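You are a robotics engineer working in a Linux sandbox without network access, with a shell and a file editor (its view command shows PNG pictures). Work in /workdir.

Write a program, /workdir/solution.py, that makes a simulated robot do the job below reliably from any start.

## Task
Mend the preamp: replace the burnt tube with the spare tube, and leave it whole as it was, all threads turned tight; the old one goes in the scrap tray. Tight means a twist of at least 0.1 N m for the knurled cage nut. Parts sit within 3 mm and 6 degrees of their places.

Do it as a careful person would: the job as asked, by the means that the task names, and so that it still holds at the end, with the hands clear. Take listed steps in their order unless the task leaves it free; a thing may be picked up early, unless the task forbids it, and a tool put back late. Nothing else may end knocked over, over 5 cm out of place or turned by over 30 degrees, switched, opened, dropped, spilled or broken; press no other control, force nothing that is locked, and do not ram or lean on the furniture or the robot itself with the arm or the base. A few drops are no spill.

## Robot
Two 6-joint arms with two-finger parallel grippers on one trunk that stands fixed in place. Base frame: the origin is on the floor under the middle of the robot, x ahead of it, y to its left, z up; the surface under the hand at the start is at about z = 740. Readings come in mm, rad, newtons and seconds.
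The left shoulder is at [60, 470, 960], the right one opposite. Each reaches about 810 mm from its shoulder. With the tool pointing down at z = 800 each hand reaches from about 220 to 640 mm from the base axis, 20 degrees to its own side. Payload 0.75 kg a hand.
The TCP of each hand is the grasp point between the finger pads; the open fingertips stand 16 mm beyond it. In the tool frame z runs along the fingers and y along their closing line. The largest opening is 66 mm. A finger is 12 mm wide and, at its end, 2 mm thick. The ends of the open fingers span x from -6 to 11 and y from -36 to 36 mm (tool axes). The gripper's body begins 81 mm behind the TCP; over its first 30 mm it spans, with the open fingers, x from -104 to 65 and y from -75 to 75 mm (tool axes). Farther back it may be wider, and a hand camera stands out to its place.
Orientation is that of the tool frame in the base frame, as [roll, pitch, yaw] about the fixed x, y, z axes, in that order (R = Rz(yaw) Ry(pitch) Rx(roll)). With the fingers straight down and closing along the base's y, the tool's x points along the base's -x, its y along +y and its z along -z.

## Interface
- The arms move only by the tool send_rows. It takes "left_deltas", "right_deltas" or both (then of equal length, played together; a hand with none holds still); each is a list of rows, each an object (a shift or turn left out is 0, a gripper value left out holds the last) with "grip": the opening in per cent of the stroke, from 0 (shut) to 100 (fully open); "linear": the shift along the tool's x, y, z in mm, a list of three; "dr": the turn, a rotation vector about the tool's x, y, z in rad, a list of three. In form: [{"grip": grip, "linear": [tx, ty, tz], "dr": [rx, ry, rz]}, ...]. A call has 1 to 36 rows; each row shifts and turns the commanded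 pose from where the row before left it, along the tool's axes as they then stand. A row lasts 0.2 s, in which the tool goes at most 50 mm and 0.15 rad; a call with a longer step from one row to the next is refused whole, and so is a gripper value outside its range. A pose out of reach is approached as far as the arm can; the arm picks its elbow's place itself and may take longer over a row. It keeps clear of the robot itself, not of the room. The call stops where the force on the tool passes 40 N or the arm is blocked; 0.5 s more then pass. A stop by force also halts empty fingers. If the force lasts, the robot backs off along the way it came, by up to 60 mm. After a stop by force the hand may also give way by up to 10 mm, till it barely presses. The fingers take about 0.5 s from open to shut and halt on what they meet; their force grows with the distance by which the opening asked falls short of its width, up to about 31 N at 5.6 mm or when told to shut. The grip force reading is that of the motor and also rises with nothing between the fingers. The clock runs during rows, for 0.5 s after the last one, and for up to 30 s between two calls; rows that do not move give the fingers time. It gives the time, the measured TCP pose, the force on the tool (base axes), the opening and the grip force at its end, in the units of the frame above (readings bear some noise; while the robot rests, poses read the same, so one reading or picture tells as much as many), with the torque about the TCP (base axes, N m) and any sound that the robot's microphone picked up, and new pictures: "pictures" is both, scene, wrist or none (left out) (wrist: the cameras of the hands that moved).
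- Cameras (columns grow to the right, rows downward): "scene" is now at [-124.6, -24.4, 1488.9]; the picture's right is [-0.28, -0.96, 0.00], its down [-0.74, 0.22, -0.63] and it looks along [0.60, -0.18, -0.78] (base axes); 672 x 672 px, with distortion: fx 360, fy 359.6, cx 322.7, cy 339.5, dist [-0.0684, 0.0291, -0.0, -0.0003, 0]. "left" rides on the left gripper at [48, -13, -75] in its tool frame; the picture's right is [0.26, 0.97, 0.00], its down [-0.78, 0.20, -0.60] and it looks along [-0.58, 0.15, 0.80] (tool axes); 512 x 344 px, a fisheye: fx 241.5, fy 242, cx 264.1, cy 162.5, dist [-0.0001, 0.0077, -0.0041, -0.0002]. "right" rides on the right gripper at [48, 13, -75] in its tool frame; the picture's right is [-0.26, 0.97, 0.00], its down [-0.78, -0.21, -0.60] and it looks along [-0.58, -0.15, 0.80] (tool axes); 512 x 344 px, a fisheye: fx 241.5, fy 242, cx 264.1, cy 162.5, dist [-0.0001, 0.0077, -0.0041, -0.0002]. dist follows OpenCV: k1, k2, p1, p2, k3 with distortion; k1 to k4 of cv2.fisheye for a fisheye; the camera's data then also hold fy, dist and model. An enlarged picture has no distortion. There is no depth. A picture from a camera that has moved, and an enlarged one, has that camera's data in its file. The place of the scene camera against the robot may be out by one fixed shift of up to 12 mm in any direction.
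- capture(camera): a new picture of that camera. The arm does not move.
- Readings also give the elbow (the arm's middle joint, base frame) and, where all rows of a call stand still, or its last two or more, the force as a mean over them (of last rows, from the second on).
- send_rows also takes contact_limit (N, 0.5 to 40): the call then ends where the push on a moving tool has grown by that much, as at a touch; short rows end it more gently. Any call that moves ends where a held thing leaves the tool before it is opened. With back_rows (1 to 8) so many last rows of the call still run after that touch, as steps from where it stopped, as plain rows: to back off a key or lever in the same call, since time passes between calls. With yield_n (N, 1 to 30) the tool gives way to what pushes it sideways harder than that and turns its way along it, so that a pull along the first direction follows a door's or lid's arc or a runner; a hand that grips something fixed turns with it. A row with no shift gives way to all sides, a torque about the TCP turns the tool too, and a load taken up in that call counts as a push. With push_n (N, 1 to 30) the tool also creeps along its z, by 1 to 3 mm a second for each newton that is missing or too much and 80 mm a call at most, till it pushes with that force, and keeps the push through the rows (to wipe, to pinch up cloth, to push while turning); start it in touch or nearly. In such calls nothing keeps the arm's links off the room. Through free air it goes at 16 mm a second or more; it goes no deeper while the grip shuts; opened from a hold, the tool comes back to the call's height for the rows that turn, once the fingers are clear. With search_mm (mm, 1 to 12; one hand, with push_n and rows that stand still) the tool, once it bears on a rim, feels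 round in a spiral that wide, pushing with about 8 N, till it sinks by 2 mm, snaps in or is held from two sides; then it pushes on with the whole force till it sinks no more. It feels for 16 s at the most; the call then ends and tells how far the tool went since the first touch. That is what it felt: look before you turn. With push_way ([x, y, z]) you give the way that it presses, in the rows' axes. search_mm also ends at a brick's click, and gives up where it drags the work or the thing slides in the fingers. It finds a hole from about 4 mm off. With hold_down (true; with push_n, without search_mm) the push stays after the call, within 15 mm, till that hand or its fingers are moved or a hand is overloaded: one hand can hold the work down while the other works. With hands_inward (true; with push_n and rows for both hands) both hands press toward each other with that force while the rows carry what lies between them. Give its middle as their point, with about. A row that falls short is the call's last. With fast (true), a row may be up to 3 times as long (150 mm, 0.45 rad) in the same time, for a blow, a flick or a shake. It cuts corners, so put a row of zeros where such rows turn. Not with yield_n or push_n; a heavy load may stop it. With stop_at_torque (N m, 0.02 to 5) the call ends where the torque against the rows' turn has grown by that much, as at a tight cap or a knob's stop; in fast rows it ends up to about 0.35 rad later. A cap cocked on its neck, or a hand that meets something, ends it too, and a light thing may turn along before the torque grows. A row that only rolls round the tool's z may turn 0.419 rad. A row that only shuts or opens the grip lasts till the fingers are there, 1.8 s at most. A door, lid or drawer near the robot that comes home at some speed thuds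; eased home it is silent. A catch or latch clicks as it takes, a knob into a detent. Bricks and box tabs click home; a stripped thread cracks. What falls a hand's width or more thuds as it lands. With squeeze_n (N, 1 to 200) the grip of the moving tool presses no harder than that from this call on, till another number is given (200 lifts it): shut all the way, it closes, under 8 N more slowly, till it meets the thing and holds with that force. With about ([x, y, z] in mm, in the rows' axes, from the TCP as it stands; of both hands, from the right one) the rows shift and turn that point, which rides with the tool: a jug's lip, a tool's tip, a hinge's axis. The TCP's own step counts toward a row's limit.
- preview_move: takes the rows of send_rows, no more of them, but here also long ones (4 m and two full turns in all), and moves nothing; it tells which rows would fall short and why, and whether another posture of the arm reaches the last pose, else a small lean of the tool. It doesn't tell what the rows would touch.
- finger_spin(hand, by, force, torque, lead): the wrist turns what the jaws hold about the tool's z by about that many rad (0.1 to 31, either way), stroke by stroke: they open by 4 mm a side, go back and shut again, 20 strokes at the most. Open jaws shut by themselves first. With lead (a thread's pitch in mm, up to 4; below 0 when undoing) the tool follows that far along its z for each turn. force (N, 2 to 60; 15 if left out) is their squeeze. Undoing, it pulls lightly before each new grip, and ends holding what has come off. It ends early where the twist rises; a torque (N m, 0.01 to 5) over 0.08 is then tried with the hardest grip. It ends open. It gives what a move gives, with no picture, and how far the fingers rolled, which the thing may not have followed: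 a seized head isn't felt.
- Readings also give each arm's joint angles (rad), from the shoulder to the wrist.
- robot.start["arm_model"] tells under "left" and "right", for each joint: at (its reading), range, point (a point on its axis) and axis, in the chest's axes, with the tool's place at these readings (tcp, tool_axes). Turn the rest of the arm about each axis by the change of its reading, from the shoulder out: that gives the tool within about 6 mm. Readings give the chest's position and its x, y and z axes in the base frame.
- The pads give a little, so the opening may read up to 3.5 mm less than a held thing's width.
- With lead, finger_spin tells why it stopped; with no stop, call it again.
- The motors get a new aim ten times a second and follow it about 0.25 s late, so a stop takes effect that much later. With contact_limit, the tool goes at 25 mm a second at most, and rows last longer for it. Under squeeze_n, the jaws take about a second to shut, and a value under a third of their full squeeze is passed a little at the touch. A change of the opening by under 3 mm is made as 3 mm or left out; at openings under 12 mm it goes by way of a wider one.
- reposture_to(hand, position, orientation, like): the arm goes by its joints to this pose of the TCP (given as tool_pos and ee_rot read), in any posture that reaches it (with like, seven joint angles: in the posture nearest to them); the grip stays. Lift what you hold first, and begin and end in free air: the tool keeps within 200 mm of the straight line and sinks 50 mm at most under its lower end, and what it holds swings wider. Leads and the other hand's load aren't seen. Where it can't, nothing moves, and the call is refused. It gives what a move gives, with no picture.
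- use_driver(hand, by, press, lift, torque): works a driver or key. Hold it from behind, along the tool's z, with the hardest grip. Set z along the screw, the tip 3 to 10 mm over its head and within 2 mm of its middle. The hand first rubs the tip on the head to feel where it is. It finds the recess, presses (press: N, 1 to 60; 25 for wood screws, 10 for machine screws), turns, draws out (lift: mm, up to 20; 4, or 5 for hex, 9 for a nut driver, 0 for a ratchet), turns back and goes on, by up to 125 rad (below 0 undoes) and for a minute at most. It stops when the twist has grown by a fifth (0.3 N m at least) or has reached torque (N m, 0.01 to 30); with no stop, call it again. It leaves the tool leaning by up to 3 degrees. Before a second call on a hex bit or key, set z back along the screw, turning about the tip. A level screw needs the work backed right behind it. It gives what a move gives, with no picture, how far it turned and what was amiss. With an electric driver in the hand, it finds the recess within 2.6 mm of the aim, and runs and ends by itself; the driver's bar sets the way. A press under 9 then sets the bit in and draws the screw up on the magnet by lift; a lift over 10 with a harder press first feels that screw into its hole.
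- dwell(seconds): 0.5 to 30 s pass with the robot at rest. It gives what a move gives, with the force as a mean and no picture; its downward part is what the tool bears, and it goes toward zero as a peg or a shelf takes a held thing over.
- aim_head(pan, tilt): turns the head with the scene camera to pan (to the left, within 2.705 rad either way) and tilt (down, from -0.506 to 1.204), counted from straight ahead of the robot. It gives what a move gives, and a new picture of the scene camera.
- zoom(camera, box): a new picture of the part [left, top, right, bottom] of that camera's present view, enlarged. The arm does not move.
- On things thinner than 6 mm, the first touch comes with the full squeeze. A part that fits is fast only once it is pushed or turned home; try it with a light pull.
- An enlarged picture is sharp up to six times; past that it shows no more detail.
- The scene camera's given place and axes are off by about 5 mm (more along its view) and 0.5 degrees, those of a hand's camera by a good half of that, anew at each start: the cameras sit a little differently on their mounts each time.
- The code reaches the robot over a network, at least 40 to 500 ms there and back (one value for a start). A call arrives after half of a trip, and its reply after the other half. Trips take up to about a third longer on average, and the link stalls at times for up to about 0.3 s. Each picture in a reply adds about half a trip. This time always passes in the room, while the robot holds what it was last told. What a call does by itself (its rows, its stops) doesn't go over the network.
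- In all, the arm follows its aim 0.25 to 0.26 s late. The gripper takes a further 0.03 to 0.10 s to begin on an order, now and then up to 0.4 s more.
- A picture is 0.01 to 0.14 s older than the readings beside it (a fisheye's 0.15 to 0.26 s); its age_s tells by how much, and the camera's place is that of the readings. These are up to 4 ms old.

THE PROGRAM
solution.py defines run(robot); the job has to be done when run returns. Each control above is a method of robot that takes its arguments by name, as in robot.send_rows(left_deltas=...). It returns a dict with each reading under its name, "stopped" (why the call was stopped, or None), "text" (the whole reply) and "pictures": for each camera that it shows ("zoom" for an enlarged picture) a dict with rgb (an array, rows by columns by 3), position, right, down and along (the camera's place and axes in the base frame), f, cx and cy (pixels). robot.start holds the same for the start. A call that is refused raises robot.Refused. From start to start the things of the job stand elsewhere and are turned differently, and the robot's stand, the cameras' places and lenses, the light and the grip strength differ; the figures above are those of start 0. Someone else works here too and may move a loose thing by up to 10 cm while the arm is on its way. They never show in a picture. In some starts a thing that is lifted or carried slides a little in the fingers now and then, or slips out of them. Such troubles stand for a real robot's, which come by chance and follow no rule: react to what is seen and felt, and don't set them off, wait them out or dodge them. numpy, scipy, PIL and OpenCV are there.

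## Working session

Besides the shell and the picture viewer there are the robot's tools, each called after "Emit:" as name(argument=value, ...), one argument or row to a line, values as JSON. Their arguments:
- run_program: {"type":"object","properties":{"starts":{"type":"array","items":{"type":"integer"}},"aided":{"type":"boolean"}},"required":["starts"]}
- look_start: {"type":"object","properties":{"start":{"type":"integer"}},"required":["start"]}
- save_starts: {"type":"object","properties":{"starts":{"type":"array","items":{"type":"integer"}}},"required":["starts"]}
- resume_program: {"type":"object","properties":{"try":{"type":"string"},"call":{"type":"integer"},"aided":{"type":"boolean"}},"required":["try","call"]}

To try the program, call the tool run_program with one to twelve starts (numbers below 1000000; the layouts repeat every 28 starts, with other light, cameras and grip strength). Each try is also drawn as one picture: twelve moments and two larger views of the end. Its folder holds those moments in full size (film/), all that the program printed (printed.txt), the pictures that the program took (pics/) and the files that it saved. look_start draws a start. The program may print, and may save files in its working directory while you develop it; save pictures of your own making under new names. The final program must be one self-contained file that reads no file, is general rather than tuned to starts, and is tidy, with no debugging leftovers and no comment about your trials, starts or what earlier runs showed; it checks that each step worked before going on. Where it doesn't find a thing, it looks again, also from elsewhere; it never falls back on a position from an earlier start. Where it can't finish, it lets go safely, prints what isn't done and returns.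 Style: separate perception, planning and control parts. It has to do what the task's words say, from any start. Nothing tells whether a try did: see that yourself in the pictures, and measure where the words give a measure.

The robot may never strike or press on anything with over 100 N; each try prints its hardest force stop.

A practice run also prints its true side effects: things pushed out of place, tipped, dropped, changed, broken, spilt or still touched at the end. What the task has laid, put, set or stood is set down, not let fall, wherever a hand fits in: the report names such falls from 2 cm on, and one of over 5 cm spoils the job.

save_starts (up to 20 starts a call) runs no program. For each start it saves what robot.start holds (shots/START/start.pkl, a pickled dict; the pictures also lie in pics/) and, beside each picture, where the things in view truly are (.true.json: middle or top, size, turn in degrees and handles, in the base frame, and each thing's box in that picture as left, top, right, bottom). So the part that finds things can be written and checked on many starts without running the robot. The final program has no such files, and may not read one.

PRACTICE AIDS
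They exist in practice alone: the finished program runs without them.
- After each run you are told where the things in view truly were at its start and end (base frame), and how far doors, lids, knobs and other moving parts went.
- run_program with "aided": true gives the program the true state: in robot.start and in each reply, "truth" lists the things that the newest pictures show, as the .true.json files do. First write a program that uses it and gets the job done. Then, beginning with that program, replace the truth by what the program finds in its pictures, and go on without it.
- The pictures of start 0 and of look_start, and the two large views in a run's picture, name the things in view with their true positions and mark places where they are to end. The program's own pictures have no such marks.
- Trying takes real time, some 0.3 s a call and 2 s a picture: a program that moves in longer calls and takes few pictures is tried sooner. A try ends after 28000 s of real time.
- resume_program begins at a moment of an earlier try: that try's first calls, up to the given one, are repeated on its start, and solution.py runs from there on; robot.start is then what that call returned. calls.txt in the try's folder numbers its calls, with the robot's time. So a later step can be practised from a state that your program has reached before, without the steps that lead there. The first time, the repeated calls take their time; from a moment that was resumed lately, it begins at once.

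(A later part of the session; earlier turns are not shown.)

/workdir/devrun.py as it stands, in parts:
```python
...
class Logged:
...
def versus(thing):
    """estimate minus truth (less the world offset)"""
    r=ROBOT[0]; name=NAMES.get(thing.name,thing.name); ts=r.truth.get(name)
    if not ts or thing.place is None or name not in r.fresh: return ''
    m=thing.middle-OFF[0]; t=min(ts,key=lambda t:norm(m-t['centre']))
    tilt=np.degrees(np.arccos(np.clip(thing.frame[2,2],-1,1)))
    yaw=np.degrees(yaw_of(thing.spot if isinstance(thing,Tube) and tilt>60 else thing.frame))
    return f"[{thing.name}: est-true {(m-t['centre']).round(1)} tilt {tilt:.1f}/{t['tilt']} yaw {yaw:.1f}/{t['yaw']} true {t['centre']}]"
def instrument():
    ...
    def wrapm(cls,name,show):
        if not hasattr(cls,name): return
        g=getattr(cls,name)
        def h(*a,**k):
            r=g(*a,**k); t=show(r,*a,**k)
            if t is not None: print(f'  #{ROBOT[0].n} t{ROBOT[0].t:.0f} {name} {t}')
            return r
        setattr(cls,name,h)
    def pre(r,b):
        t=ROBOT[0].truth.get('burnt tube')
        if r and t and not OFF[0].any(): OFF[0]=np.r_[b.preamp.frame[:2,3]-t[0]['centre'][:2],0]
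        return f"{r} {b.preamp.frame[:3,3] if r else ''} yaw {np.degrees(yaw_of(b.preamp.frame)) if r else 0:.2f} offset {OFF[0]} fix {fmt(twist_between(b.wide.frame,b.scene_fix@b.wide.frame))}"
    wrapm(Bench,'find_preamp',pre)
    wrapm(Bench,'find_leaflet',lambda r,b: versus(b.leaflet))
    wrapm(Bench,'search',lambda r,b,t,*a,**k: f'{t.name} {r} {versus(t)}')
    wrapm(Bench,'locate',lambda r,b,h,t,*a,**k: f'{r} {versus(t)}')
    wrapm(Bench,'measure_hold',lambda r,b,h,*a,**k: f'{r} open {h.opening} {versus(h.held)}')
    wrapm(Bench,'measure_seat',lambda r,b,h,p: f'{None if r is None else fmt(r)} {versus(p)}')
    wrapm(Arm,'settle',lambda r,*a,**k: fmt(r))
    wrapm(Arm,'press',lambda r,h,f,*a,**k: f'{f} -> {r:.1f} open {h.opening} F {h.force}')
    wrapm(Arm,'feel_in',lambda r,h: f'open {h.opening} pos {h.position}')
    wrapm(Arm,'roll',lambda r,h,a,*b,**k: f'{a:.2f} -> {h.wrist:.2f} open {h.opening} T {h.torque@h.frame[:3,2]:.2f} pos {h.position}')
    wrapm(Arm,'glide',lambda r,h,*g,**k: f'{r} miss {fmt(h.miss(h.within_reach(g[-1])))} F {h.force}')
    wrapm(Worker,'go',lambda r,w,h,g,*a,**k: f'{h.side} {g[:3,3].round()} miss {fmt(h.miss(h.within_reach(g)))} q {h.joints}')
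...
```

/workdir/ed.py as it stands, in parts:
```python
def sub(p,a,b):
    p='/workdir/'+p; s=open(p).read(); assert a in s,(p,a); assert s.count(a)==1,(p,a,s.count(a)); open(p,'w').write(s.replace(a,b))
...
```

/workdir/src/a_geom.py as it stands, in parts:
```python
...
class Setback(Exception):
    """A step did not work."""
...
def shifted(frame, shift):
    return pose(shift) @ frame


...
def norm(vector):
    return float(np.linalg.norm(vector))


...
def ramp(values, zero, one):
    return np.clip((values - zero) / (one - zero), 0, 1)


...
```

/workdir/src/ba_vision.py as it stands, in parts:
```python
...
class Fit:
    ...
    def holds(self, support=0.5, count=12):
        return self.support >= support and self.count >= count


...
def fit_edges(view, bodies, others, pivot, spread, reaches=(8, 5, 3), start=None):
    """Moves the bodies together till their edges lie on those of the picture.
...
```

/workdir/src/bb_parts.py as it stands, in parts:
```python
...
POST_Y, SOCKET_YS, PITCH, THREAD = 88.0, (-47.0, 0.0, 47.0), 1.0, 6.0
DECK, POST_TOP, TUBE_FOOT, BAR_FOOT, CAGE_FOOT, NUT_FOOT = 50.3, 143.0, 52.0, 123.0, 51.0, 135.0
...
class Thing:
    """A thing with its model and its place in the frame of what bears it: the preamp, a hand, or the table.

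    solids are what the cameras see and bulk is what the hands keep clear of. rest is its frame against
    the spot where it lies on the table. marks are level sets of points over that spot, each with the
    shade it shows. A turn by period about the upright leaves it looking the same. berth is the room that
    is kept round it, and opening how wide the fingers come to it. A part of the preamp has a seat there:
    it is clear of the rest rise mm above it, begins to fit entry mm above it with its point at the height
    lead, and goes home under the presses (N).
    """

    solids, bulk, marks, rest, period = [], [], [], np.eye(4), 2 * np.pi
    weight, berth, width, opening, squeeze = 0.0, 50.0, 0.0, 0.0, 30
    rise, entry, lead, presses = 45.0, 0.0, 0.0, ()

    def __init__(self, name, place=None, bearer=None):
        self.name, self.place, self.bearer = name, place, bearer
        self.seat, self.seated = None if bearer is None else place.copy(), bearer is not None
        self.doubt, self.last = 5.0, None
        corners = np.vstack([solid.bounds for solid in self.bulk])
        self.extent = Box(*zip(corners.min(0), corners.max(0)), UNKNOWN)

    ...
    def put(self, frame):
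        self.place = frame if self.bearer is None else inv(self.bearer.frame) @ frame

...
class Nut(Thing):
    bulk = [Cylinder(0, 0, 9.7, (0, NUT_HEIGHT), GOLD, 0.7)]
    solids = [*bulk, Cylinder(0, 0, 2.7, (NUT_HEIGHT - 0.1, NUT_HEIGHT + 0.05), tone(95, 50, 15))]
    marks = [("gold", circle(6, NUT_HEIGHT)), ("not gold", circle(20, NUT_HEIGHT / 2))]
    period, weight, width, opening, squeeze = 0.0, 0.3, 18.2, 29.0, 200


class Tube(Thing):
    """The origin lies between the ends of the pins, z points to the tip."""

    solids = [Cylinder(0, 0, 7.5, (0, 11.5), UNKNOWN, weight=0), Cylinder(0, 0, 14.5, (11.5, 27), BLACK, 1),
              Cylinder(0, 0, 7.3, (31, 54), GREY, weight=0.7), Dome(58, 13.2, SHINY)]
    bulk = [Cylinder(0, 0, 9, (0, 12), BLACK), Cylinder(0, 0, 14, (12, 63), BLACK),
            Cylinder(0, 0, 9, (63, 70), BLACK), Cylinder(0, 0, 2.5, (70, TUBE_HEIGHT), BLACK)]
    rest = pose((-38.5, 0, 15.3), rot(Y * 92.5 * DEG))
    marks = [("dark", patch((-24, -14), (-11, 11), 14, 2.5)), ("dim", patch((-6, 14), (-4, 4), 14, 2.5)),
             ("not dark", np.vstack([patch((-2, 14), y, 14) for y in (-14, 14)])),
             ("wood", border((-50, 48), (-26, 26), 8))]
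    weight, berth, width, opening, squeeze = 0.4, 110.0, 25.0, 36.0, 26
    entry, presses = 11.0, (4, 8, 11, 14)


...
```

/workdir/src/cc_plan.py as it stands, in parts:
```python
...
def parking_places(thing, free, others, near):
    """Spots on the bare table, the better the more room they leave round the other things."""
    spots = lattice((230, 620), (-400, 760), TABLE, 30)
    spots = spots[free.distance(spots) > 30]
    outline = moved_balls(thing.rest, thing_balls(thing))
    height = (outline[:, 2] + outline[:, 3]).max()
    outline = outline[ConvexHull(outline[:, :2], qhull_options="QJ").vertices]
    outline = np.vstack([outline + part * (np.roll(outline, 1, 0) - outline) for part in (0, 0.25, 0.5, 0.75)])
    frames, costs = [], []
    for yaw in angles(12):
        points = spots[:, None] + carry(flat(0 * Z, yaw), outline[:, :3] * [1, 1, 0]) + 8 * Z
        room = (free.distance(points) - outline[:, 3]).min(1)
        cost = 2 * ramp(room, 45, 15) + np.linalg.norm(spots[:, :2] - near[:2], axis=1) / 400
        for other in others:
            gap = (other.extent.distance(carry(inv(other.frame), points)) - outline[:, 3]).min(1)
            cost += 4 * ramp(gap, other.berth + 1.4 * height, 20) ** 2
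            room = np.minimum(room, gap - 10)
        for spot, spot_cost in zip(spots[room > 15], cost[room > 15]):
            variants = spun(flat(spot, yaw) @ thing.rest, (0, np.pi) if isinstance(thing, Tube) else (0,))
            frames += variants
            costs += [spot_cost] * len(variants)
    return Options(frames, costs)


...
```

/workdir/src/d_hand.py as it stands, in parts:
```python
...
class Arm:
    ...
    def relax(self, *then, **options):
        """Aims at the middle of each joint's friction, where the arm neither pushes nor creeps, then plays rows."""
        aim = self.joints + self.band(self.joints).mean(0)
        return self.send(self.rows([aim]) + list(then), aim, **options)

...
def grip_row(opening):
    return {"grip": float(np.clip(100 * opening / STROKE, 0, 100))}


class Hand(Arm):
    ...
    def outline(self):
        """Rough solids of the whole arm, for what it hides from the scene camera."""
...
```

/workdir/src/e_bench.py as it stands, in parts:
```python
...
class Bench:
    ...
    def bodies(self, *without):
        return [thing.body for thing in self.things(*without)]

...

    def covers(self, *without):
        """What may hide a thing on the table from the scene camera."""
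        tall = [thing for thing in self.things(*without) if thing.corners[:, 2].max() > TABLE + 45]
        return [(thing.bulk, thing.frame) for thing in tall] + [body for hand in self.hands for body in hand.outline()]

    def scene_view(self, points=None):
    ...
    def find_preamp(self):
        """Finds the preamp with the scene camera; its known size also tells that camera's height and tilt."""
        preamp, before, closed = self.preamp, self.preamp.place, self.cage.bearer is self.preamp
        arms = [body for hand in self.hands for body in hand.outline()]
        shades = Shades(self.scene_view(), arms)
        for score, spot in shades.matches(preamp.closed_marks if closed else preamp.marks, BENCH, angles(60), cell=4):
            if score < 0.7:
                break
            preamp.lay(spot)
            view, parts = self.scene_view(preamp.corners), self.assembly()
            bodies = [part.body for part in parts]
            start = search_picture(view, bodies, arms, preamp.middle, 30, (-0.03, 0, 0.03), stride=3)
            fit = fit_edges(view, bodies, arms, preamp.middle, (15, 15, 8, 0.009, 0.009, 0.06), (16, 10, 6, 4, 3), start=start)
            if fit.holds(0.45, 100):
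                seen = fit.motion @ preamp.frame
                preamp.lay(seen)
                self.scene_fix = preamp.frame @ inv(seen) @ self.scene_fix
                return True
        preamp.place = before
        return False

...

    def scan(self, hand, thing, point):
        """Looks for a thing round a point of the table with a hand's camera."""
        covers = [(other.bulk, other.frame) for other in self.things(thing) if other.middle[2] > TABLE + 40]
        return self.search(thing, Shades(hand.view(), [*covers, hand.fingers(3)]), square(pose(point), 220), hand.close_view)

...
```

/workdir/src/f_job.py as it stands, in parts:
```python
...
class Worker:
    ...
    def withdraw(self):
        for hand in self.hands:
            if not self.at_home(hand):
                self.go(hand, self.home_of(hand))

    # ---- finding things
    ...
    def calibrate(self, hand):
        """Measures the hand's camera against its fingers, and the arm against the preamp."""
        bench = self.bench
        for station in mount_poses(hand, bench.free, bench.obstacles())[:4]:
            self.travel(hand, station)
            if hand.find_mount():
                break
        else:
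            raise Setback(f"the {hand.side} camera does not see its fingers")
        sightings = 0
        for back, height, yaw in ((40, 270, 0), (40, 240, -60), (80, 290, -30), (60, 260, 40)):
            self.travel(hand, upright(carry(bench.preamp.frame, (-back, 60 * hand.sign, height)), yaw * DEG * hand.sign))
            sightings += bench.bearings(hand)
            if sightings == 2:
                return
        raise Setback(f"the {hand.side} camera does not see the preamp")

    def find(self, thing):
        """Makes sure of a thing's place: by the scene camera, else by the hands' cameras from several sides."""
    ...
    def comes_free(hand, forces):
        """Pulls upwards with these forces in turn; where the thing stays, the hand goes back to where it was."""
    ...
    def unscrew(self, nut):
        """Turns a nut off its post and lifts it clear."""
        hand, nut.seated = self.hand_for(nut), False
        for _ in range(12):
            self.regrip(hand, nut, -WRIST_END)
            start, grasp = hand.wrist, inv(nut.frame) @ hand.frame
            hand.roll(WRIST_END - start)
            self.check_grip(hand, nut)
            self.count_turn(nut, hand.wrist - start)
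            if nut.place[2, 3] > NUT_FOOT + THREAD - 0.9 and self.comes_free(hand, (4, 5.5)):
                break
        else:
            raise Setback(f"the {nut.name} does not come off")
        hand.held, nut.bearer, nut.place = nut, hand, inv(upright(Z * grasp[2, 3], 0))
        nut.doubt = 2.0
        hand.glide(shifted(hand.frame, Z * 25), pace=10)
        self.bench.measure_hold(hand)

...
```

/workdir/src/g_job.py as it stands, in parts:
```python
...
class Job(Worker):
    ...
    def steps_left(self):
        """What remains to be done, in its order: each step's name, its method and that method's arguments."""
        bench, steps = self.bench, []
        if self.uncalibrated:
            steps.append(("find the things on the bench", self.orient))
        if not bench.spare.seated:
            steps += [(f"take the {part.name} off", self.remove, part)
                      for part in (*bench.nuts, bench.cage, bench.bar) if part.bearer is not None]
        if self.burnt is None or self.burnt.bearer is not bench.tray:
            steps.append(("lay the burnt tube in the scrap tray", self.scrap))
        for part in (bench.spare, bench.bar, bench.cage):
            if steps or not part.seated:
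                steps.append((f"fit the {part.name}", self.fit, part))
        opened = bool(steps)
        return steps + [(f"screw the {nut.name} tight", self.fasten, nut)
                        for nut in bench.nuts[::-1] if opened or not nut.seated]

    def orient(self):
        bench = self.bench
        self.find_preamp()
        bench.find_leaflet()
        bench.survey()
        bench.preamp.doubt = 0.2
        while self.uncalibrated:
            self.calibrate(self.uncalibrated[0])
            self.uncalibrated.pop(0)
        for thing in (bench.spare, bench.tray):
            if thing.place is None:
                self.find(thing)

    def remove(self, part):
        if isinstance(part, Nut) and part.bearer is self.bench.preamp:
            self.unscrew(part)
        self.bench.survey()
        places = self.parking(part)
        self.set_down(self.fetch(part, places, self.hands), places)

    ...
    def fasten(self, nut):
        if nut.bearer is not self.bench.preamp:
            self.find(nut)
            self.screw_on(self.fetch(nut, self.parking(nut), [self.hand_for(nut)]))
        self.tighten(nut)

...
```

View /workdir/pics/m.png

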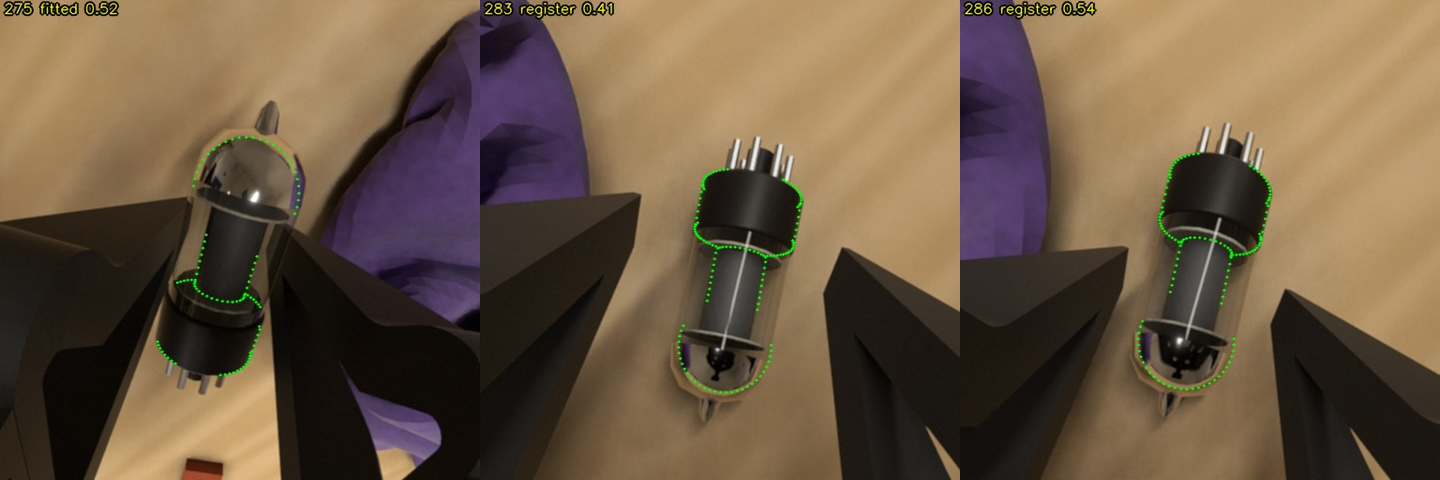

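```bash
cd /workdir; cat > /tmp/e.py <<'EOF'
import sys; sys.path.insert(0,'/workdir')
from ed import *
sub('src/cc_plan.py','cost = 2 * ramp(room, 45, 15) + np','cost = 6 * ramp(room, 55, 15) ** 2 + np')
sub('src/f_job.py','''            if nut.place[2, 3] > NUT_FOOT + THREAD - 0.9 and self.comes_free(hand, (4, 5.5)):
                break
        else:
            raise Setback(f"the {nut.name} does not come off")
''','''            if nut.place[2, 3] > NUT_FOOT + THREAD - 0.2 and self.comes_free(hand, (3, 4, 5.5)):
                break
        else:
            raise Setback(f"the {nut.name} does not come off")
''')
sub('src/e_bench.py','''    def scan(self, hand, thing, point):''','''    def find_on_seat(self, part):
        """Takes a lost part to be on its seat, loosely, where the scene camera shows it there."""
        part.bearer, part.place = self.preamp, shifted(part.seat, Z * part.perch)
        view, others = self.scene_view(part.corners), [*self.bodies(part), *self.arms()]
        fit = fit_edges(view, [part.body], others, part.middle, (1.5, 1.5, 4, 0.04, 0.04, 0.02), (14, 10, 6, 4, 3))
        if not fit.holds(0.6):
            part.bearer, part.place = None, None
        elif not isinstance(part, Nut):
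            part.put(fit.motion @ part.frame)

    def scan(self, hand, thing, point):''')
sub('src/e_bench.py','''    def covers(self, *without):''','''    def arms(self):
        return [body for hand in self.hands for body in hand.outline()]

    def covers(self, *without):''')
sub('src/e_bench.py',"for thing in tall] + [body for hand in self.hands for body in hand.outline()]","for thing in tall] + self.arms()")
sub('src/e_bench.py',"        arms = [body for hand in self.hands for body in hand.outline()]\n","        arms = self.arms()\n")
sub('src/bb_parts.py','rise, entry, lead, presses = 45.0, 0.0, 0.0, ()','rise, entry, lead, perch, presses = 45.0, 0.0, 0.0, 0.0, ()')
sub('src/bb_parts.py','''29.0, 200
''','''29.0, 200
    perch = THREAD
''')
sub('src/bb_parts.py','''    entry, presses = 11.0, (4, 8, 11, 14)''','''    entry, perch, presses = 11.0, 3.0, (4, 8, 11, 14)''')
sub('src/bb_parts.py','''lead, and goes home under the presses (N).''','''lead, rests perch mm above it when let go too soon, and goes home under the presses (N).''')
sub('src/g_job.py','''for part in (*bench.nuts, bench.cage, bench.bar) if part.bearer is not None]''','''for part in (*bench.nuts, bench.cage, bench.bar) if part.bearer is not None or not part.known]''')
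sub('src/g_job.py','''    def remove(self, part):
''','''    def remove(self, part):
        if not part.known:
            return self.find(part)
''')
sub('src/g_job.py','''        if nut.bearer is not self.bench.preamp:
            self.find(nut)
''','''        if nut.bearer is self.bench.preamp and nut.place[2, 3] > NUT_FOOT + THREAD - 0.2:
            self.unscrew(nut)
        if nut.bearer is not self.bench.preamp:
            self.find(nut)
''')
sub('src/g_job.py','''        self.find_preamp()
        self.bench.preamp.doubt = 3.0
''','''        self.find_preamp()
        bench.preamp.doubt = 3.0
        for part in bench.movable:
            if part.seat is not None and part.last is not None and not part.known:
                if norm((part.last - bench.preamp.frame @ part.seat)[:2, 3]) < 40:
                    bench.find_on_seat(part)
''')
sub('src/g_job.py','''        for hand in self.hands:
            if not hand.held and hand.squeeze > 5:
                hand.relax(grip_row(hand.opening + 11), {})
        self.find_preamp()''','''        bench = self.bench
        for hand in self.hands:
            if not hand.held and hand.squeeze > 5:
                hand.relax(grip_row(hand.opening + 11), {})
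        self.find_preamp()''')
sub('devrun.py',"""    wrapm(Bench,'locate',""","""    wrapm(Bench,'find_on_seat',lambda r,b,t: f'{t.name} {t.known} {versus(t)}')
    wrapm(Bench,'locate',""")
EOF
python /tmp/e.py; python -c "import dev"; tail -2 mem.log; nproc; free -g | head -2
```

```text
Mem:            3984         354        3090          13         769        3629
 17:06:29 up  3:22,  0 users,  load average: 0.36, 0.38, 0.31
2
               total        used        free      shared  buff/cache   available
Mem:               3           0           3           0           0           3
```

Emit:
run_program(
  starts=[8,9,10,11,12,13,28,29,30,31,33,34],
  aided=true,
)

```text
start 8: the program ran to its end; ended at 1393 s after 740 calls; force stops 1, the hardest at 40 N; side effects: none; picture: runs/034_start8/film.png
truly, at the start (base frame, mm): clamp bar middle [457.0, 110.0, 868.0], turned -90.0 degrees; tube cage middle [457.0, 110.0, 841.0], turned -90.0 degrees; left tube middle [457.0, 157.0, 830.0], turned -90.0 degrees; spare tube middle [368.0, 334.0, 754.0], turned 16.0 degrees; right tube middle [457.0, 63.0, 830.0], turned -90.0 degrees; knurled cage nut middle [457.0, 198.0, 881.0], turned -90.0 degrees; knurled cage nut middle [457.0, 22.0, 881.0], turned -90.0 degrees; burnt tube middle [457.0, 110.0, 830.0], turned -90.0 degrees; scrap tray top [588.0, -146.0, 744.0], turned -74.0 degrees; tube preamp middle [495.0, 110.0, 811.0], turned -90.0 degrees; tube stand middle [488.0, 321.0, 749.0], turned -52.0 degrees; scrap tray middle [588.0, -146.0, 753.0], turned -74.0 degrees; preamp leaflet middle [752.0, 198.0, 873.0], turned -96.0 degrees
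truly, at the end (base frame, mm): clamp bar middle [450.0, 106.0, 868.0], turned -92.0 degrees; tube cage middle [450.0, 106.0, 841.0], turned -92.0 degrees; left tube middle [451.0, 154.0, 830.0], turned -92.0 degrees; spare tube middle [450.0, 107.0, 830.0], turned 152.0 degrees; right tube middle [448.0, 60.0, 830.0], turned -92.0 degrees; knurled cage nut middle [453.0, 195.0, 881.0], turned -6.0 degrees; knurled cage nut middle [447.0, 19.0, 881.0], turned 145.0 degrees; burnt tube middle [587.0, -146.0, 758.0], turned -176.0 degrees; scrap tray top [588.0, -146.0, 744.0], turned -74.0 degrees
[ 250.  550. 1080.] miss [-1.4  4.7 -0.3] [ 0.4 -0.8  1.5] q [-0.35 -0.48  1.95 -0.02  1.67 -0.42]
   fit#705 find_preamp n=1006 s=0.75 [-0.5 -1.8  0.3] [ 0.1  0.1 -2.1]
  #705 t1330 find_preamp True [439.39 107.78 740.  ] yaw -2.11 offset [-9.4   1.04  0.  ] fix [-9.8  2.3 -5.5] [-0.2 -0.8  0. ]
===== fasten right nut
CHECKPOINT 705 call 705 t 1330.4
  #707 t1340 go left [435.  21. 947.] miss [9.  3.4 4.8] [ 0.3 -0.9  0.8] q [0.88 0.8  0.73 0.   1.45 2.79]
   fit#709 register n=244 s=0.79 [ 1.8 -2.1 -0.2] [-0.1 -0.   0.4]
  #710 t1344 glide True miss [1.8 3.6 1.9] [ 0.3 -0.5  0.2] F [-10.9  12.5   0.2]
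   fit#712 register n=263 s=0.81 [-0.  -0.7 -0.1] [-0.  -0.1 -0. ]
  #713 t1348 glide True miss [-0.1  1.4 -1.6] [0.1 0.2 0.2] F [-2.4  2.7  2.7]
  #716 t1352 settle [-0.9  1.3 -3.9] [ 0.1 -0.   0.2]
  #720 t1358 settle [ 0.4 -0.3  1. ] [-1.1 -1.  -0.2]
  #721 t1359 clasp open 18.6 sq 32.9 [right nut: est-true [ 1.9 -1.3 -1. ] tilt 0.0/0 yaw -1.7/-95.0 true [446.0, 19.0, 882.0]]
  #722 t1361 wind 2.61 T 0.079 open 18.6 sq 33.0 pos [437.12  20.06 890.73]
  #723 t1362 wind 2.41 T 0.074 open 18.8 sq 32.9 pos [437.05  20.26 890.99]
  #724 t1364 wind 2.21 T 0.097 open 18.8 sq 33.0 pos [437.29  20.09 891.15]
  #725 t1365 wind 2.01 T 0.050 open 18.8 sq 32.4 pos [437.45  20.18 891.13]
  #726 t1367 wind 1.81 T 0.094 open 18.8 sq 32.6 pos [437.63  20.07 891.24]
  #727 t1368 wind 1.61 T 0.124 open 18.8 sq 32.9 pos [437.88  19.95 891.13]
  #728 t1370 wind 1.41 T 0.088 open 18.8 sq 33.4 pos [438.17  19.79 890.99]
  #729 t1372 wind 1.21 T 0.148 open 18.8 sq 32.8 pos [438.21  19.49 891.09]
  #730 t1373 wind 1.01 T 0.171 open 18.8 sq 32.3 pos [438.19  19.36 891.18]
  #731 t1375 wind 0.82 T 0.131 open 18.6 sq 33.3 pos [438.13  19.07 891.04]
  #732 t1377 roll 1.00 -> 1.81 open 28.7 T -0.00 pos [438.03  18.21 891.76]
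  #733 t1378 settle [ 0.4 -0.5 -0.6] [-0.9 -0.7 -0.3]
  #734 t1380 clasp open 19.4 sq 32.9 [right nut: est-true [ 0.9 -1.3  0. ] tilt 0.0/0 yaw -1.7/145.0 true [447.0, 19.0, 881.0]]
  #735 t1381 wind 1.71 T 0.184 open 19.4 sq 32.9 pos [438.49  20.   892.67]
  #736 t1383 wind 1.58 T 0.118 open 19.0 sq 33.0 pos [438.09  19.58 892.87]
  #737 t1384 wind 1.47 T 0.135 open 18.6 sq 32.6 pos [437.99  19.09 893.01]
  #739 t1388 glide True miss [ 0.6  0.4 -1. ] [0.2 0.1 0. ] F [ 21.7 -26.3   4.3]
===== leave
CHECKPOINT 739 call 739 t 1387.8
  #740 t1393 go left [ 250.  550. 1080.] miss [-0.1 -2.   2.1] [0.4 0.9 0.2] q [-0.39 -0.49  1.97 -0.01  1.64 -0.44]
LEFT [] t 1393.2

start 9: the program ran to its end; ended at 947 s after 507 calls; force stops 0; side effects: none; picture: runs/034_start9/film.png
truly, at the start (base frame, mm): clamp bar middle [457.0, 110.0, 868.0], turned -90.0 degrees; tube cage middle [457.0, 110.0, 841.0], turned -90.0 degrees; left tube middle [457.0, 157.0, 830.0], turned -90.0 degrees; spare tube middle [351.0, 93.0, 754.0], turned -54.0 degrees; right tube middle [457.0, 63.0, 830.0], turned -90.0 degrees; knurled cage nut middle [457.0, 198.0, 881.0], turned -90.0 degrees; knurled cage nut middle [457.0, 22.0, 881.0], turned -90.0 degrees; burnt tube middle [457.0, 110.0, 830.0], turned -90.0 degrees; scrap tray top [401.0, -108.0, 744.0], turned -129.0 degrees; scrap tray middle [401.0, -108.0, 753.0], turned -129.0 degrees; tube preamp middle [495.0, 110.0, 811.0], turned -90.0 degrees; tube stand middle [330.0, 312.0, 749.0], turned -103.0 degrees
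truly, at the end (base frame, mm): clamp bar middle [456.0, 109.0, 868.0], turned -91.0 degrees; tube cage middle [455.0, 111.0, 841.0], turned -91.0 degrees; left tube middle [456.0, 157.0, 830.0], turned -91.0 degrees; spare tube middle [456.0, 110.0, 830.0], turned 156.0 degrees; right tube middle [455.0, 63.0, 830.0], turned -91.0 degrees; knurled cage nut middle [457.0, 198.0, 881.0], turned -9.0 degrees; knurled cage nut middle [454.0, 22.0, 881.0], turned -35.0 degrees; burnt tube middle [401.0, -112.0, 758.0], turned -174.0 degrees; scrap tray top [401.0, -108.0, 744.0], turned -129.0 degrees; tube stand middle [330.0, 312.0, 749.0], turned -103.0 degrees
880 clasp open 18.5 sq 23.6 [right nut: est-true [2.6 0.5 0.4] tilt 0.0/0 yaw -0.2/149.0 true [454.0, 22.0, 883.0]]
  #473 t885 roll -5.59 -> -2.78 open 18.3 T 0.00 pos [460.72  20.14 894.47]
  #474 t889 roll 5.58 -> 2.79 open 29.3 T -0.01 pos [461.86  18.89 897.23]
  #479 t895 settle [ 0.   0.1 -0.5] [-0.3 -0.5 -0.1]
  #480 t897 clasp open 18.5 sq 24.7 [right nut: est-true [ 2.6  0.5 -0.5] tilt 0.0/0 yaw -0.2/-174.0 true [454.0, 22.0, 883.0]]
  #481 t901 roll -5.60 -> -2.79 open 18.5 T -0.01 pos [461.08  20.04 894.  ]
  #482 t906 roll 5.59 -> 2.78 open 29.3 T 0.03 pos [461.77  18.41 896.42]
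  #484 t908 settle [0.4 0.4 0.8] [-0.6 -0.6  0.3]
  #485 t910 clasp open 18.5 sq 23.5 [right nut: est-true [ 2.6  0.5 -0.3] tilt 0.0/0 yaw -0.2/-138.0 true [454.0, 22.0, 882.0]]
  #486 t912 roll -2.14 -> 0.67 open 18.7 T -0.03 pos [461.23  20.33 892.45]
  #487 t913 wind 0.46 T 0.071 open 18.5 sq 23.9 pos [461.52  19.88 892.47]
  #488 t915 wind 0.25 T 0.061 open 18.5 sq 23.4 pos [461.28  19.9  892.48]
  #489 t916 wind 0.06 T 0.056 open 18.3 sq 24.2 pos [461.17  19.82 892.66]
  #490 t918 wind -0.15 T 0.041 open 18.5 sq 23.7 pos [460.9   19.9  892.71]
  #491 t919 wind -0.34 T 0.071 open 18.5 sq 24.5 pos [460.89  19.83 892.68]
  #492 t921 wind -0.54 T 0.055 open 18.5 sq 24.5 pos [460.84  19.82 892.85]
  #493 t922 wind -0.74 T 0.084 open 18.7 sq 23.7 pos [460.86  19.77 892.66]
  #494 t924 wind -0.94 T 0.095 open 18.7 sq 24.0 pos [460.8   19.82 892.65]
  #495 t925 wind -1.14 T 0.111 open 18.7 sq 23.8 pos [460.68  19.88 892.72]
  #496 t926 wind -1.34 T 0.154 open 18.7 sq 24.1 pos [460.78  19.85 892.54]
  #497 t928 wind -1.53 T 0.236 open 18.7 sq 24.2 pos [460.97  19.93 892.56]
  #498 t929 wind -1.73 T 0.323 open 18.9 sq 24.3 pos [461.4   20.34 892.77]
  #499 t931 roll 1.00 -> -0.74 open 28.8 T -0.04 pos [462.5   19.39 895.29]
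  #500 t932 settle [ 0.2  0.3 -0.6] [-0.5 -0.1 -0.3]
  #501 t934 clasp open 19.4 sq 23.8 [right nut: est-true [2.6 0.5 0. ] tilt 0.0/0 yaw -0.2/-35.0 true [454.0, 22.0, 881.0]]
  #502 t935 wind -0.84 T 0.073 open 19.1 sq 24.6 pos [460.81  19.18 894.32]
  #503 t937 wind -0.96 T 0.113 open 18.7 sq 24.0 pos [460.49  19.43 894.39]
  #504 t938 wind -1.07 T 0.266 open 18.7 sq 23.9 pos [460.79  20.26 894.64]
  #506 t941 glide True miss [ 0.7 -0.9 -2.1] [ 0.  0. -0.] F [ 20.3 -22.8   3.3]
===== leave
CHECKPOINT 506 call 506 t 941.4
  #507 t947 go left [ 250.  550. 1080.] miss [-1.7  1.1 -0.6] [0.4 0.6 0. ] q [-0.44 -0.52  1.98  0.02  1.63 -0.44]
LEFT [] t 946.7

start 10: the program ran to its end; ended at 876 s after 497 calls; force stops 0; side effects: none; picture: runs/034_start10/film.png
truly, at the start (base frame, mm): clamp bar middle [407.0, 60.0, 868.0], turned -90.0 degrees; tube cage middle [407.0, 60.0, 841.0], turned -90.0 degrees; left tube middle [407.0, 107.0, 830.0], turned -90.0 degrees; spare tube middle [414.0, 244.0, 754.0], turned 113.0 degrees; right tube middle [407.0, 13.0, 830.0], turned -90.0 degrees; knurled cage nut middle [407.0, 148.0, 881.0], turned -90.0 degrees; knurled cage nut middle [407.0, -28.0, 881.0], turned -90.0 degrees; burnt tube middle [407.0, 60.0, 830.0], turned -90.0 degrees; scrap tray top [363.0, -147.0, 744.0], turned -179.0 degrees; scrap tray middle [363.0, -147.0, 753.0], turned -179.0 degrees; tube preamp middle [445.0, 60.0, 811.0], turned -90.0 degrees; preamp leaflet middle [699.0, 3.0, 873.0], turned -96.0 degrees; tube stand middle [418.0, 342.0, 749.0], turned -71.0 degrees
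truly, at the end (base frame, mm): clamp bar middle [406.0, 60.0, 868.0], turned -90.0 degrees; tube cage middle [407.0, 60.0, 841.0], turned -90.0 degrees; left tube middle [407.0, 107.0, 830.0], turned -90.0 degrees; spare tube middle [406.0, 60.0, 830.0], turned 156.0 degrees; right tube middle [406.0, 13.0, 830.0], turned -90.0 degrees; knurled cage nut middle [407.0, 148.0, 881.0], turned -37.0 degrees; knurled cage nut middle [406.0, -28.0, 881.0], turned -39.0 degrees; burnt tube middle [373.0, -148.0, 758.0], turned 83.0 degrees; scrap tray top [364.0, -147.0, 744.0], turned -179.0 degrees; purple t-shirt middle [442.0, 734.0, 766.0], its own corners (two of the hem, then the upper outer ends) [[460.0, 726.0, 741.0], [425.0, 785.0, 741.0], [404.0, 821.0, 745.0], [508.0, 661.0, 741.0]], the middle of its top edge [441.0, 849.0, 741.0], 24% lying open; tube stand middle [418.0, 342.0, 749.0], turned -71.0 degrees
p open 18.5 sq 26.6 [right nut: est-true [0.9 0.4 0.4] tilt 0.0/0 yaw 0.0/145.0 true [406.0, -28.0, 883.0]]
  #466 t821 roll -5.59 -> -2.79 open 18.2 T -0.09 pos [402.06 -25.15 891.82]
  #467 t825 roll 5.59 -> 2.79 open 29.4 T 0.01 pos [401.68 -25.47 891.18]
  #468 t826 settle [-0.  -0.7 -0.7] [-0.6  0.7 -0. ]
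  #469 t828 clasp open 18.5 sq 26.8 [right nut: est-true [ 0.9  0.4 -0.5] tilt 0.0/0 yaw 0.0/-178.0 true [406.0, -28.0, 883.0]]
  #470 t832 roll -5.60 -> -2.79 open 18.2 T -0.04 pos [402.49 -23.83 892.59]
  #471 t836 roll 5.59 -> 2.79 open 29.1 T -0.00 pos [401.7  -23.69 893.19]
  #474 t840 settle [-0.2 -0.2 -0.4] [-0.7  0.6  0.1]
  #475 t841 clasp open 18.2 sq 27.8 [right nut: est-true [ 0.9  0.4 -0.3] tilt 0.0/0 yaw 0.0/-143.0 true [406.0, -28.0, 882.0]]
  #476 t843 roll -2.12 -> 0.69 open 18.2 T -0.13 pos [401.72 -24.92 892.64]
  #477 t845 wind 0.48 T 0.059 open 18.2 sq 27.0 pos [401.59 -24.89 892.66]
  #478 t846 wind 0.29 T 0.066 open 18.2 sq 27.0 pos [401.64 -24.74 892.62]
  #479 t847 wind 0.09 T 0.056 open 18.2 sq 26.9 pos [401.73 -24.74 892.53]
  #480 t849 wind -0.12 T 0.051 open 18.2 sq 27.7 pos [401.56 -24.74 892.48]
  #481 t850 wind -0.32 T 0.050 open 18.2 sq 26.4 pos [401.48 -24.59 892.68]
  #482 t851 wind -0.51 T 0.028 open 18.2 sq 27.3 pos [401.55 -24.41 892.63]
  #483 t853 wind -0.71 T 0.044 open 18.2 sq 27.2 pos [401.58 -24.26 892.59]
  #484 t854 wind -0.91 T 0.067 open 18.2 sq 27.2 pos [401.47 -24.33 892.68]
  #485 t855 wind -1.11 T 0.118 open 18.2 sq 26.6 pos [401.47 -24.31 892.68]
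  #486 t857 wind -1.31 T 0.139 open 18.2 sq 26.8 pos [401.69 -24.09 892.6 ]
  #487 t858 wind -1.50 T 0.283 open 18.2 sq 27.1 pos [401.6  -24.06 892.52]
  #488 t859 wind -1.70 T 0.249 open 18.5 sq 26.9 pos [400.89 -23.26 892.58]
  #489 t861 roll 1.00 -> -0.71 open 28.6 T -0.02 pos [399.38 -23.4  891.51]
  #490 t862 settle [ 0.2  0.7 -0.2] [-1.   0.5 -0.1]
  #491 t864 clasp open 18.7 sq 27.3 [right nut: est-true [0.9 0.4 0. ] tilt 0.0/0 yaw 0.0/-36.0 true [406.0, -28.0, 881.0]]
  #492 t865 wind -0.81 T 0.094 open 18.5 sq 26.8 pos [403.22 -24.54 892.18]
  #493 t866 wind -0.91 T 0.302 open 18.2 sq 26.8 pos [402.71 -24.7  891.99]
  #494 t868 wind -1.03 T 0.331 open 18.5 sq 27.3 pos [402.12 -24.58 892.01]
  #496 t871 glide True miss [0.2 0.2 2.7] [ 0.2 -0.2  0.3] F [-18.  -21.9  -5.8]
===== leave
CHECKPOINT 496 call 496 t 870.8
  #497 t876 go right [ 250. -550. 1080.] miss [ 0.4  0.8 -3.2] [ 0.2  0.4 -0. ] q [-0.38 -0.49  1.99 -0.03  1.66 -0.41]
LEFT [] t 876.0

start 11: the program ran to its end; ended at 160 s after 103 calls; force stops 0; side effects: pa nut1 is still touched; picture: runs/034_start11/film.png
truly, at the start (base frame, mm): clamp bar middle [357.0, 10.0, 868.0], turned -90.0 degrees; tube cage middle [357.0, 10.0, 841.0], turned -90.0 degrees; left tube middle [357.0, 57.0, 830.0], turned -90.0 degrees; spare tube middle [252.0, 81.0, 754.0], turned 55.0 degrees; right tube middle [357.0, -37.0, 830.0], turned -90.0 degrees; knurled cage nut middle [357.0, 98.0, 881.0], turned -90.0 degrees; knurled cage nut middle [357.0, -78.0, 881.0], turned -90.0 degrees; burnt tube middle [357.0, 10.0, 830.0], turned -90.0 degrees; scrap tray top [432.0, -233.0, 744.0], turned -92.0 degrees; tube preamp middle [395.0, 10.0, 811.0], turned -90.0 degrees; tube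 stand middle [412.0, 209.0, 749.0], turned -89.0 degrees; scrap tray middle [432.0, -233.0, 753.0], turned -92.0 degrees; preamp leaflet middle [660.0, 22.0, 873.0], turned -105.0 degrees
truly, at the end (base frame, mm): clamp bar middle [357.0, 10.0, 868.0], turned -90.0 degrees; tube cage middle [357.0, 10.0, 841.0], turned -90.0 degrees; left tube middle [357.0, 57.0, 830.0], turned -90.0 degrees; spare tube middle [252.0, 81.0, 754.0], turned 55.0 degrees; right tube middle [357.0, -37.0, 830.0], turned -90.0 degrees; knurled cage nut middle [357.0, 98.0, 881.0], turned -90.0 degrees; knurled cage nut middle [251.0, -544.0, 1073.0], turned 142.0 degrees; burnt tube middle [357.0, 10.0, 830.0], turned -90.0 degrees; scrap tray top [432.0, -233.0, 744.0], turned -92.0 degrees; purple t-shirt middle [392.0, 684.0, 766.0], its own corners (two of the hem, then the upper outer ends) [[410.0, 676.0, 741.0], [376.0, 735.0, 741.0], [354.0, 771.0, 745.0], [458.0, 611.0, 741.0]], the middle of its top edge [392.0, 799.0, 741.0], 24% lying open
2.79 open 18.3 T 0.05 pos [356.83 -83.29 896.15]
  #75 t126 roll -5.59 -> -2.79 open 29.2 T 0.05 pos [357.02 -83.38 896.22]
  #79 t130 settle [-0.6  0.4 -0.1] [-0.  -0.1  0.2]
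  #80 t132 clasp open 18.3 sq 33.3 [right nut: est-true [-0.8  0.   0.3] tilt 0.0/0 yaw -0.5/30.0 true [357.0, -78.0, 886.0]]
  #81 t135 roll 5.59 -> 2.79 open 18.3 T 0.03 pos [357.19 -83.37 895.98]
  #82 t136 press [0. 0. 3.] -> 8.9 open 18.3 F [ 0.2 -0.8 -8.4]
  #83 t138 press [0. 0. 3.] -> 8.4 open 18.3 F [ 3.2  4.4 -5.1]
  #84 t139 glide True miss [0.8 1.9 1. ] [-0.1  0.   0. ] F [-1.8 -0.8 -8.6]
   fit#86 fitted n=54 s=0.84 [ 0.1  0.3 -1.6] [ 1.2 -2.2 -0.1]
  #86 t140 measure_hold True open 18.3 [right nut: est-true [-1.3 -0.4 -0.4] tilt 4.2/3 yaw -148.7/-6.0 true [358.0, -76.0, 928.0]]
Setback while trying to take the right nut off: there is no place for the right nut.
===== recover
CHECKPOINT 087 call 87 t 140.0
  #88 t149 go right [ 250. -550. 1080.] miss [-0.9 -1.2 -6.3] [ 0.3  0.4 -0.2] q [-0.36 -0.48  1.96  0.    1.69 -0.38]
   fit#92 find_preamp n=1008 s=0.74 [-1.6 -3.3  0.2] [-0.   0.  -0.5]
  #92 t151 find_preamp True [358.34   5.   740.  ] yaw -0.46 offset [ 1.56 -4.67  0.  ] fix [-5.4 -4.  12.6] [ 0.3 -0.4 -0. ]
===== remove right nut
CHECKPOINT 092 call 92 t 150.8
Setback while trying to take the right nut off: there is no place for the right nut.
===== recover
CHECKPOINT 093 call 93 t 150.8
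   fit#97 find_preamp n=1006 s=0.74 [-1.7 -3.3 -0. ] [-0.   0.  -0.5]
  #97 t155 find_preamp True [358.33   5.   740.  ] yaw -0.45 offset [ 1.56 -4.67  0.  ] fix [-5.5 -4.  12.6] [ 0.3 -0.4 -0. ]
===== remove right nut
CHECKPOINT 097 call 97 t 155.0
Setback while trying to take the right nut off: there is no place for the right nut.
===== recover
CHECKPOINT 098 call 98 t 155.0
   fit#102 find_preamp n=1006 s=0.74 [-1.7 -3.3 -0. ] [ 0.  -0.  -0.5]
  #102 t159 find_preamp True [358.34   5.   740.  ] yaw -0.45 offset [ 1.56 -4.67  0.  ] fix [-5.5 -4.  12.6] [ 0.3 -0.4 -0. ]
===== remove right nut
CHECKPOINT 102 call 102 t 159.2
Setback while trying to take the right nut off: there is no place for the right nut.
===== leave
CHECKPOINT 103 call 103 t 159.2
The right hand is not clear: there is no place for the right nut.
LEFT ['take the right nut off', 'take the left nut off', 'take the cage off', 'take the clamp bar off', 'lay the burnt tube in the scrap tray', 'fit the spare tube', 'fit the clamp bar', 'fit the cage', 'screw the left nut tight', 'screw the right nut tight'] t 159.2

start 12: the program ran to its end; ended at 973 s after 592 calls; force stops 0; side effects: none; picture: runs/034_start12/film.png
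truly, at the start (base frame, mm): clamp bar middle [457.0, 160.0, 868.0], turned -90.0 degrees; tube cage middle [457.0, 160.0, 841.0], turned -90.0 degrees; left tube middle [457.0, 207.0, 830.0], turned -90.0 degrees; spare tube middle [316.0, 297.0, 754.0], turned -110.0 degrees; right tube middle [457.0, 113.0, 830.0], turned -90.0 degrees; knurled cage nut middle [457.0, 248.0, 881.0], turned -90.0 degrees; knurled cage nut middle [457.0, 72.0, 881.0], turned -90.0 degrees; burnt tube middle [457.0, 160.0, 830.0], turned -90.0 degrees; scrap tray top [460.0, -67.0, 744.0], turned -92.0 degrees; scrap tray middle [460.0, -67.0, 753.0], turned -92.0 degrees; tube preamp middle [495.0, 160.0, 811.0], turned -90.0 degrees; tube stand middle [424.0, 347.0, 749.0], turned -111.0 degrees
truly, at the end (base frame, mm): clamp bar middle [456.0, 161.0, 868.0], turned -91.0 degrees; tube cage middle [457.0, 162.0, 841.0], turned -91.0 degrees; left tube middle [457.0, 208.0, 830.0], turned -91.0 degrees; spare tube middle [456.0, 161.0, 830.0], turned 152.0 degrees; right tube middle [455.0, 114.0, 830.0], turned -91.0 degrees; knurled cage nut middle [457.0, 249.0, 881.0], turned 106.0 degrees; knurled cage nut middle [455.0, 73.0, 881.0], turned -54.0 degrees; burnt tube middle [466.0, -72.0, 758.0], turned 28.0 degrees; scrap tray top [460.0, -67.0, 744.0], turned -92.0 degrees; tube stand middle [424.0, 347.0, 749.0], turned -111.0 degrees
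T -0.02 pos [454.17  76.26 893.76]
  #562 t922 roll 5.58 -> 2.79 open 29.4 T -0.00 pos [454.35  75.68 894.13]
  #563 t923 settle [-0.4  0.2 -0.7] [-0.  -0.1 -0. ]
  #564 t924 clasp open 18.7 sq 33.3 [right nut: est-true [ 2.1  0.5 -0.5] tilt 0.0/0 yaw -0.0/-166.0 true [455.0, 73.0, 883.0]]
  #565 t931 roll -5.60 -> -2.78 open 18.5 T -0.08 pos [455.16  75.56 892.98]
  #566 t935 roll 5.58 -> 2.79 open 29.4 T -0.06 pos [455.54  75.14 894.4 ]
  #568 t937 settle [0.1 0.5 0.8] [-0.3 -0.5 -0.3]
  #569 t938 clasp open 18.7 sq 32.8 [right nut: est-true [ 2.1  0.5 -0.3] tilt 0.0/0 yaw -0.0/-127.0 true [455.0, 73.0, 882.0]]
  #570 t941 roll -2.11 -> 0.70 open 18.7 T 0.03 pos [455.07  75.97 891.53]
  #571 t942 wind 0.50 T 0.031 open 18.7 sq 32.9 pos [455.09  76.   891.52]
  #572 t944 wind 0.30 T 0.024 open 18.7 sq 32.7 pos [455.17  76.   891.51]
  #573 t945 wind 0.10 T 0.041 open 18.7 sq 32.8 pos [455.29  75.92 891.37]
  #574 t946 wind -0.11 T 0.027 open 18.7 sq 33.4 pos [455.34  75.93 891.29]
  #575 t947 wind -0.30 T 0.033 open 18.7 sq 32.7 pos [455.43  75.99 891.39]
  #576 t948 wind -0.51 T 0.022 open 18.7 sq 32.9 pos [455.4   75.94 891.39]
  #577 t950 wind -0.71 T 0.017 open 18.7 sq 32.8 pos [455.45  75.92 891.22]
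  #578 t951 wind -0.90 T 0.034 open 18.7 sq 33.0 pos [455.43  75.87 891.31]
  #579 t952 wind -1.10 T 0.076 open 18.7 sq 33.5 pos [455.41  75.96 891.18]
  #580 t953 wind -1.31 T 0.057 open 18.7 sq 32.7 pos [455.35  75.84 891.32]
  #581 t955 wind -1.50 T 0.069 open 18.7 sq 33.2 pos [455.34  75.86 891.21]
  #582 t956 wind -1.70 T 0.192 open 18.7 sq 32.9 pos [455.37  75.76 891.32]
  #583 t957 wind -1.90 T 0.155 open 18.7 sq 33.1 pos [455.26  75.78 891.31]
  #584 t958 wind -2.09 T 0.303 open 18.7 sq 32.9 pos [455.54  75.64 891.21]
  #585 t960 roll 1.00 -> -1.10 open 28.6 T 0.04 pos [456.29  75.32 892.8 ]
  #585 t960 settle [ 0.   0.6 -0.8] [ 0.1 -0.3  0.9]
  #586 t961 clasp open 18.7 sq 32.6 [right nut: est-true [2.1 0.5 0. ] tilt 0.0/0 yaw -0.0/-48.0 true [455.0, 73.0, 881.0]]
  #587 t962 wind -1.22 T 0.063 open 18.2 sq 32.7 pos [455.42  75.06 892.9 ]
  #588 t964 wind -1.33 T 0.281 open 18.2 sq 33.0 pos [455.41  75.43 892.94]
  #589 t965 wind -1.44 T 0.346 open 18.2 sq 33.1 pos [455.59  75.68 892.93]
  #591 t968 glide True miss [-0.1 -0.3 -2.5] [ 0.2  0.3 -0.1] F [-13.5  15.6  -6.1]
===== leave
CHECKPOINT 591 call 591 t 967.8
  #592 t973 go left [ 250.  550. 1080.] miss [-1.   1.1 -2.9] [-0.2  0.4  0.1] q [-0.34 -0.5   1.97 -0.09  1.65 -0.37]
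LEFT [] t 972.6

start 13: the program ran to its end; ended at 368 s after 253 calls; force stops 0; side effects: none; picture: runs/034_start13/film.png
truly, at the start (base frame, mm): clamp bar middle [457.0, 110.0, 868.0], turned -90.0 degrees; tube cage middle [457.0, 110.0, 841.0], turned -90.0 degrees; left tube middle [457.0, 157.0, 830.0], turned -90.0 degrees; spare tube middle [420.0, 335.0, 754.0], turned 129.0 degrees; right tube middle [457.0, 63.0, 830.0], turned -90.0 degrees; knurled cage nut middle [457.0, 198.0, 881.0], turned -90.0 degrees; knurled cage nut middle [457.0, 22.0, 881.0], turned -90.0 degrees; burnt tube middle [457.0, 110.0, 830.0], turned -90.0 degrees; scrap tray top [418.0, -140.0, 744.0], turned -62.0 degrees; scrap tray middle [418.0, -140.0, 753.0], turned -62.0 degrees; tube stand middle [302.0, 199.0, 749.0], turned -91.0 degrees; tube preamp middle [495.0, 110.0, 811.0], turned -90.0 degrees
truly, at the end (base frame, mm): clamp bar middle [457.0, 111.0, 868.0], turned -90.0 degrees; tube cage middle [458.0, 111.0, 851.0], turned -92.0 degrees; left tube middle [457.0, 158.0, 830.0], turned -90.0 degrees; spare tube middle [420.0, 335.0, 754.0], turned 129.0 degrees; right tube middle [456.0, 64.0, 830.0], turned -90.0 degrees; knurled cage nut middle [530.0, 468.0, 746.0], turned -122.0 degrees; knurled cage nut middle [325.0, 81.0, 746.0], turned 157.0 degrees; burnt tube middle [456.0, 111.0, 830.0], turned -90.0 degrees; scrap tray top [418.0, -140.0, 744.0], turned -62.0 degrees
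17 [-11.5  -1.3   8.1] [ 0.2  0.6 -0.9]
  #217 t340 find_preamp False  yaw 0.00 offset [-2.2  -3.87  0.  ] fix [-5.2 -3.3  6.9] [ 0.2 -0.4 -0. ]
   fit#221 find_preamp n=967 s=0.44 [-5.6 -2.1  1.2] [-0.   0.1 -0.4]
   fit#222 find_preamp n=973 s=0.23 [ -5.7 -17.    0.9] [-0.1  0.2 -0.5]
   fit#223 find_preamp n=974 s=0.18 [-11.5  -3.6   6.7] [ 0.   0.5 -1.4]
  #223 t345 find_preamp False  yaw 0.00 offset [-2.2  -3.87  0.  ] fix [-5.1 -3.3  6.9] [ 0.2 -0.4 -0. ]
   fit#227 find_preamp n=914 s=0.38 [-4.8 -3.4 -0.8] [ 0.   0.2 -0.5]
   fit#228 find_preamp n=957 s=0.19 [-11.   18.9   5.9] [0.2 0.4 0.4]
   fit#229 find_preamp n=884 s=0.20 [-8.5 13.3  3.1] [ 0.   0.5 -1.9]
  #229 t349 find_preamp False  yaw 0.00 offset [-2.2  -3.87  0.  ] fix [-5.1 -3.3  6.7] [ 0.2 -0.4 -0. ]
Setback while trying to take the cage off: the preamp was not found.
===== recover
CHECKPOINT 229 call 229 t 349.4
   fit#233 find_preamp n=1040 s=0.41 [-5.7 -1.6 -0.2] [-0.   0.1 -0.4]
   fit#234 find_preamp n=1068 s=0.18 [-15.   12.3   9.3] [0.4 0.3 1.2]
   fit#235 find_preamp n=1044 s=0.20 [ -8.4 -13.1   3.1] [-0.   0.3 -0.4]
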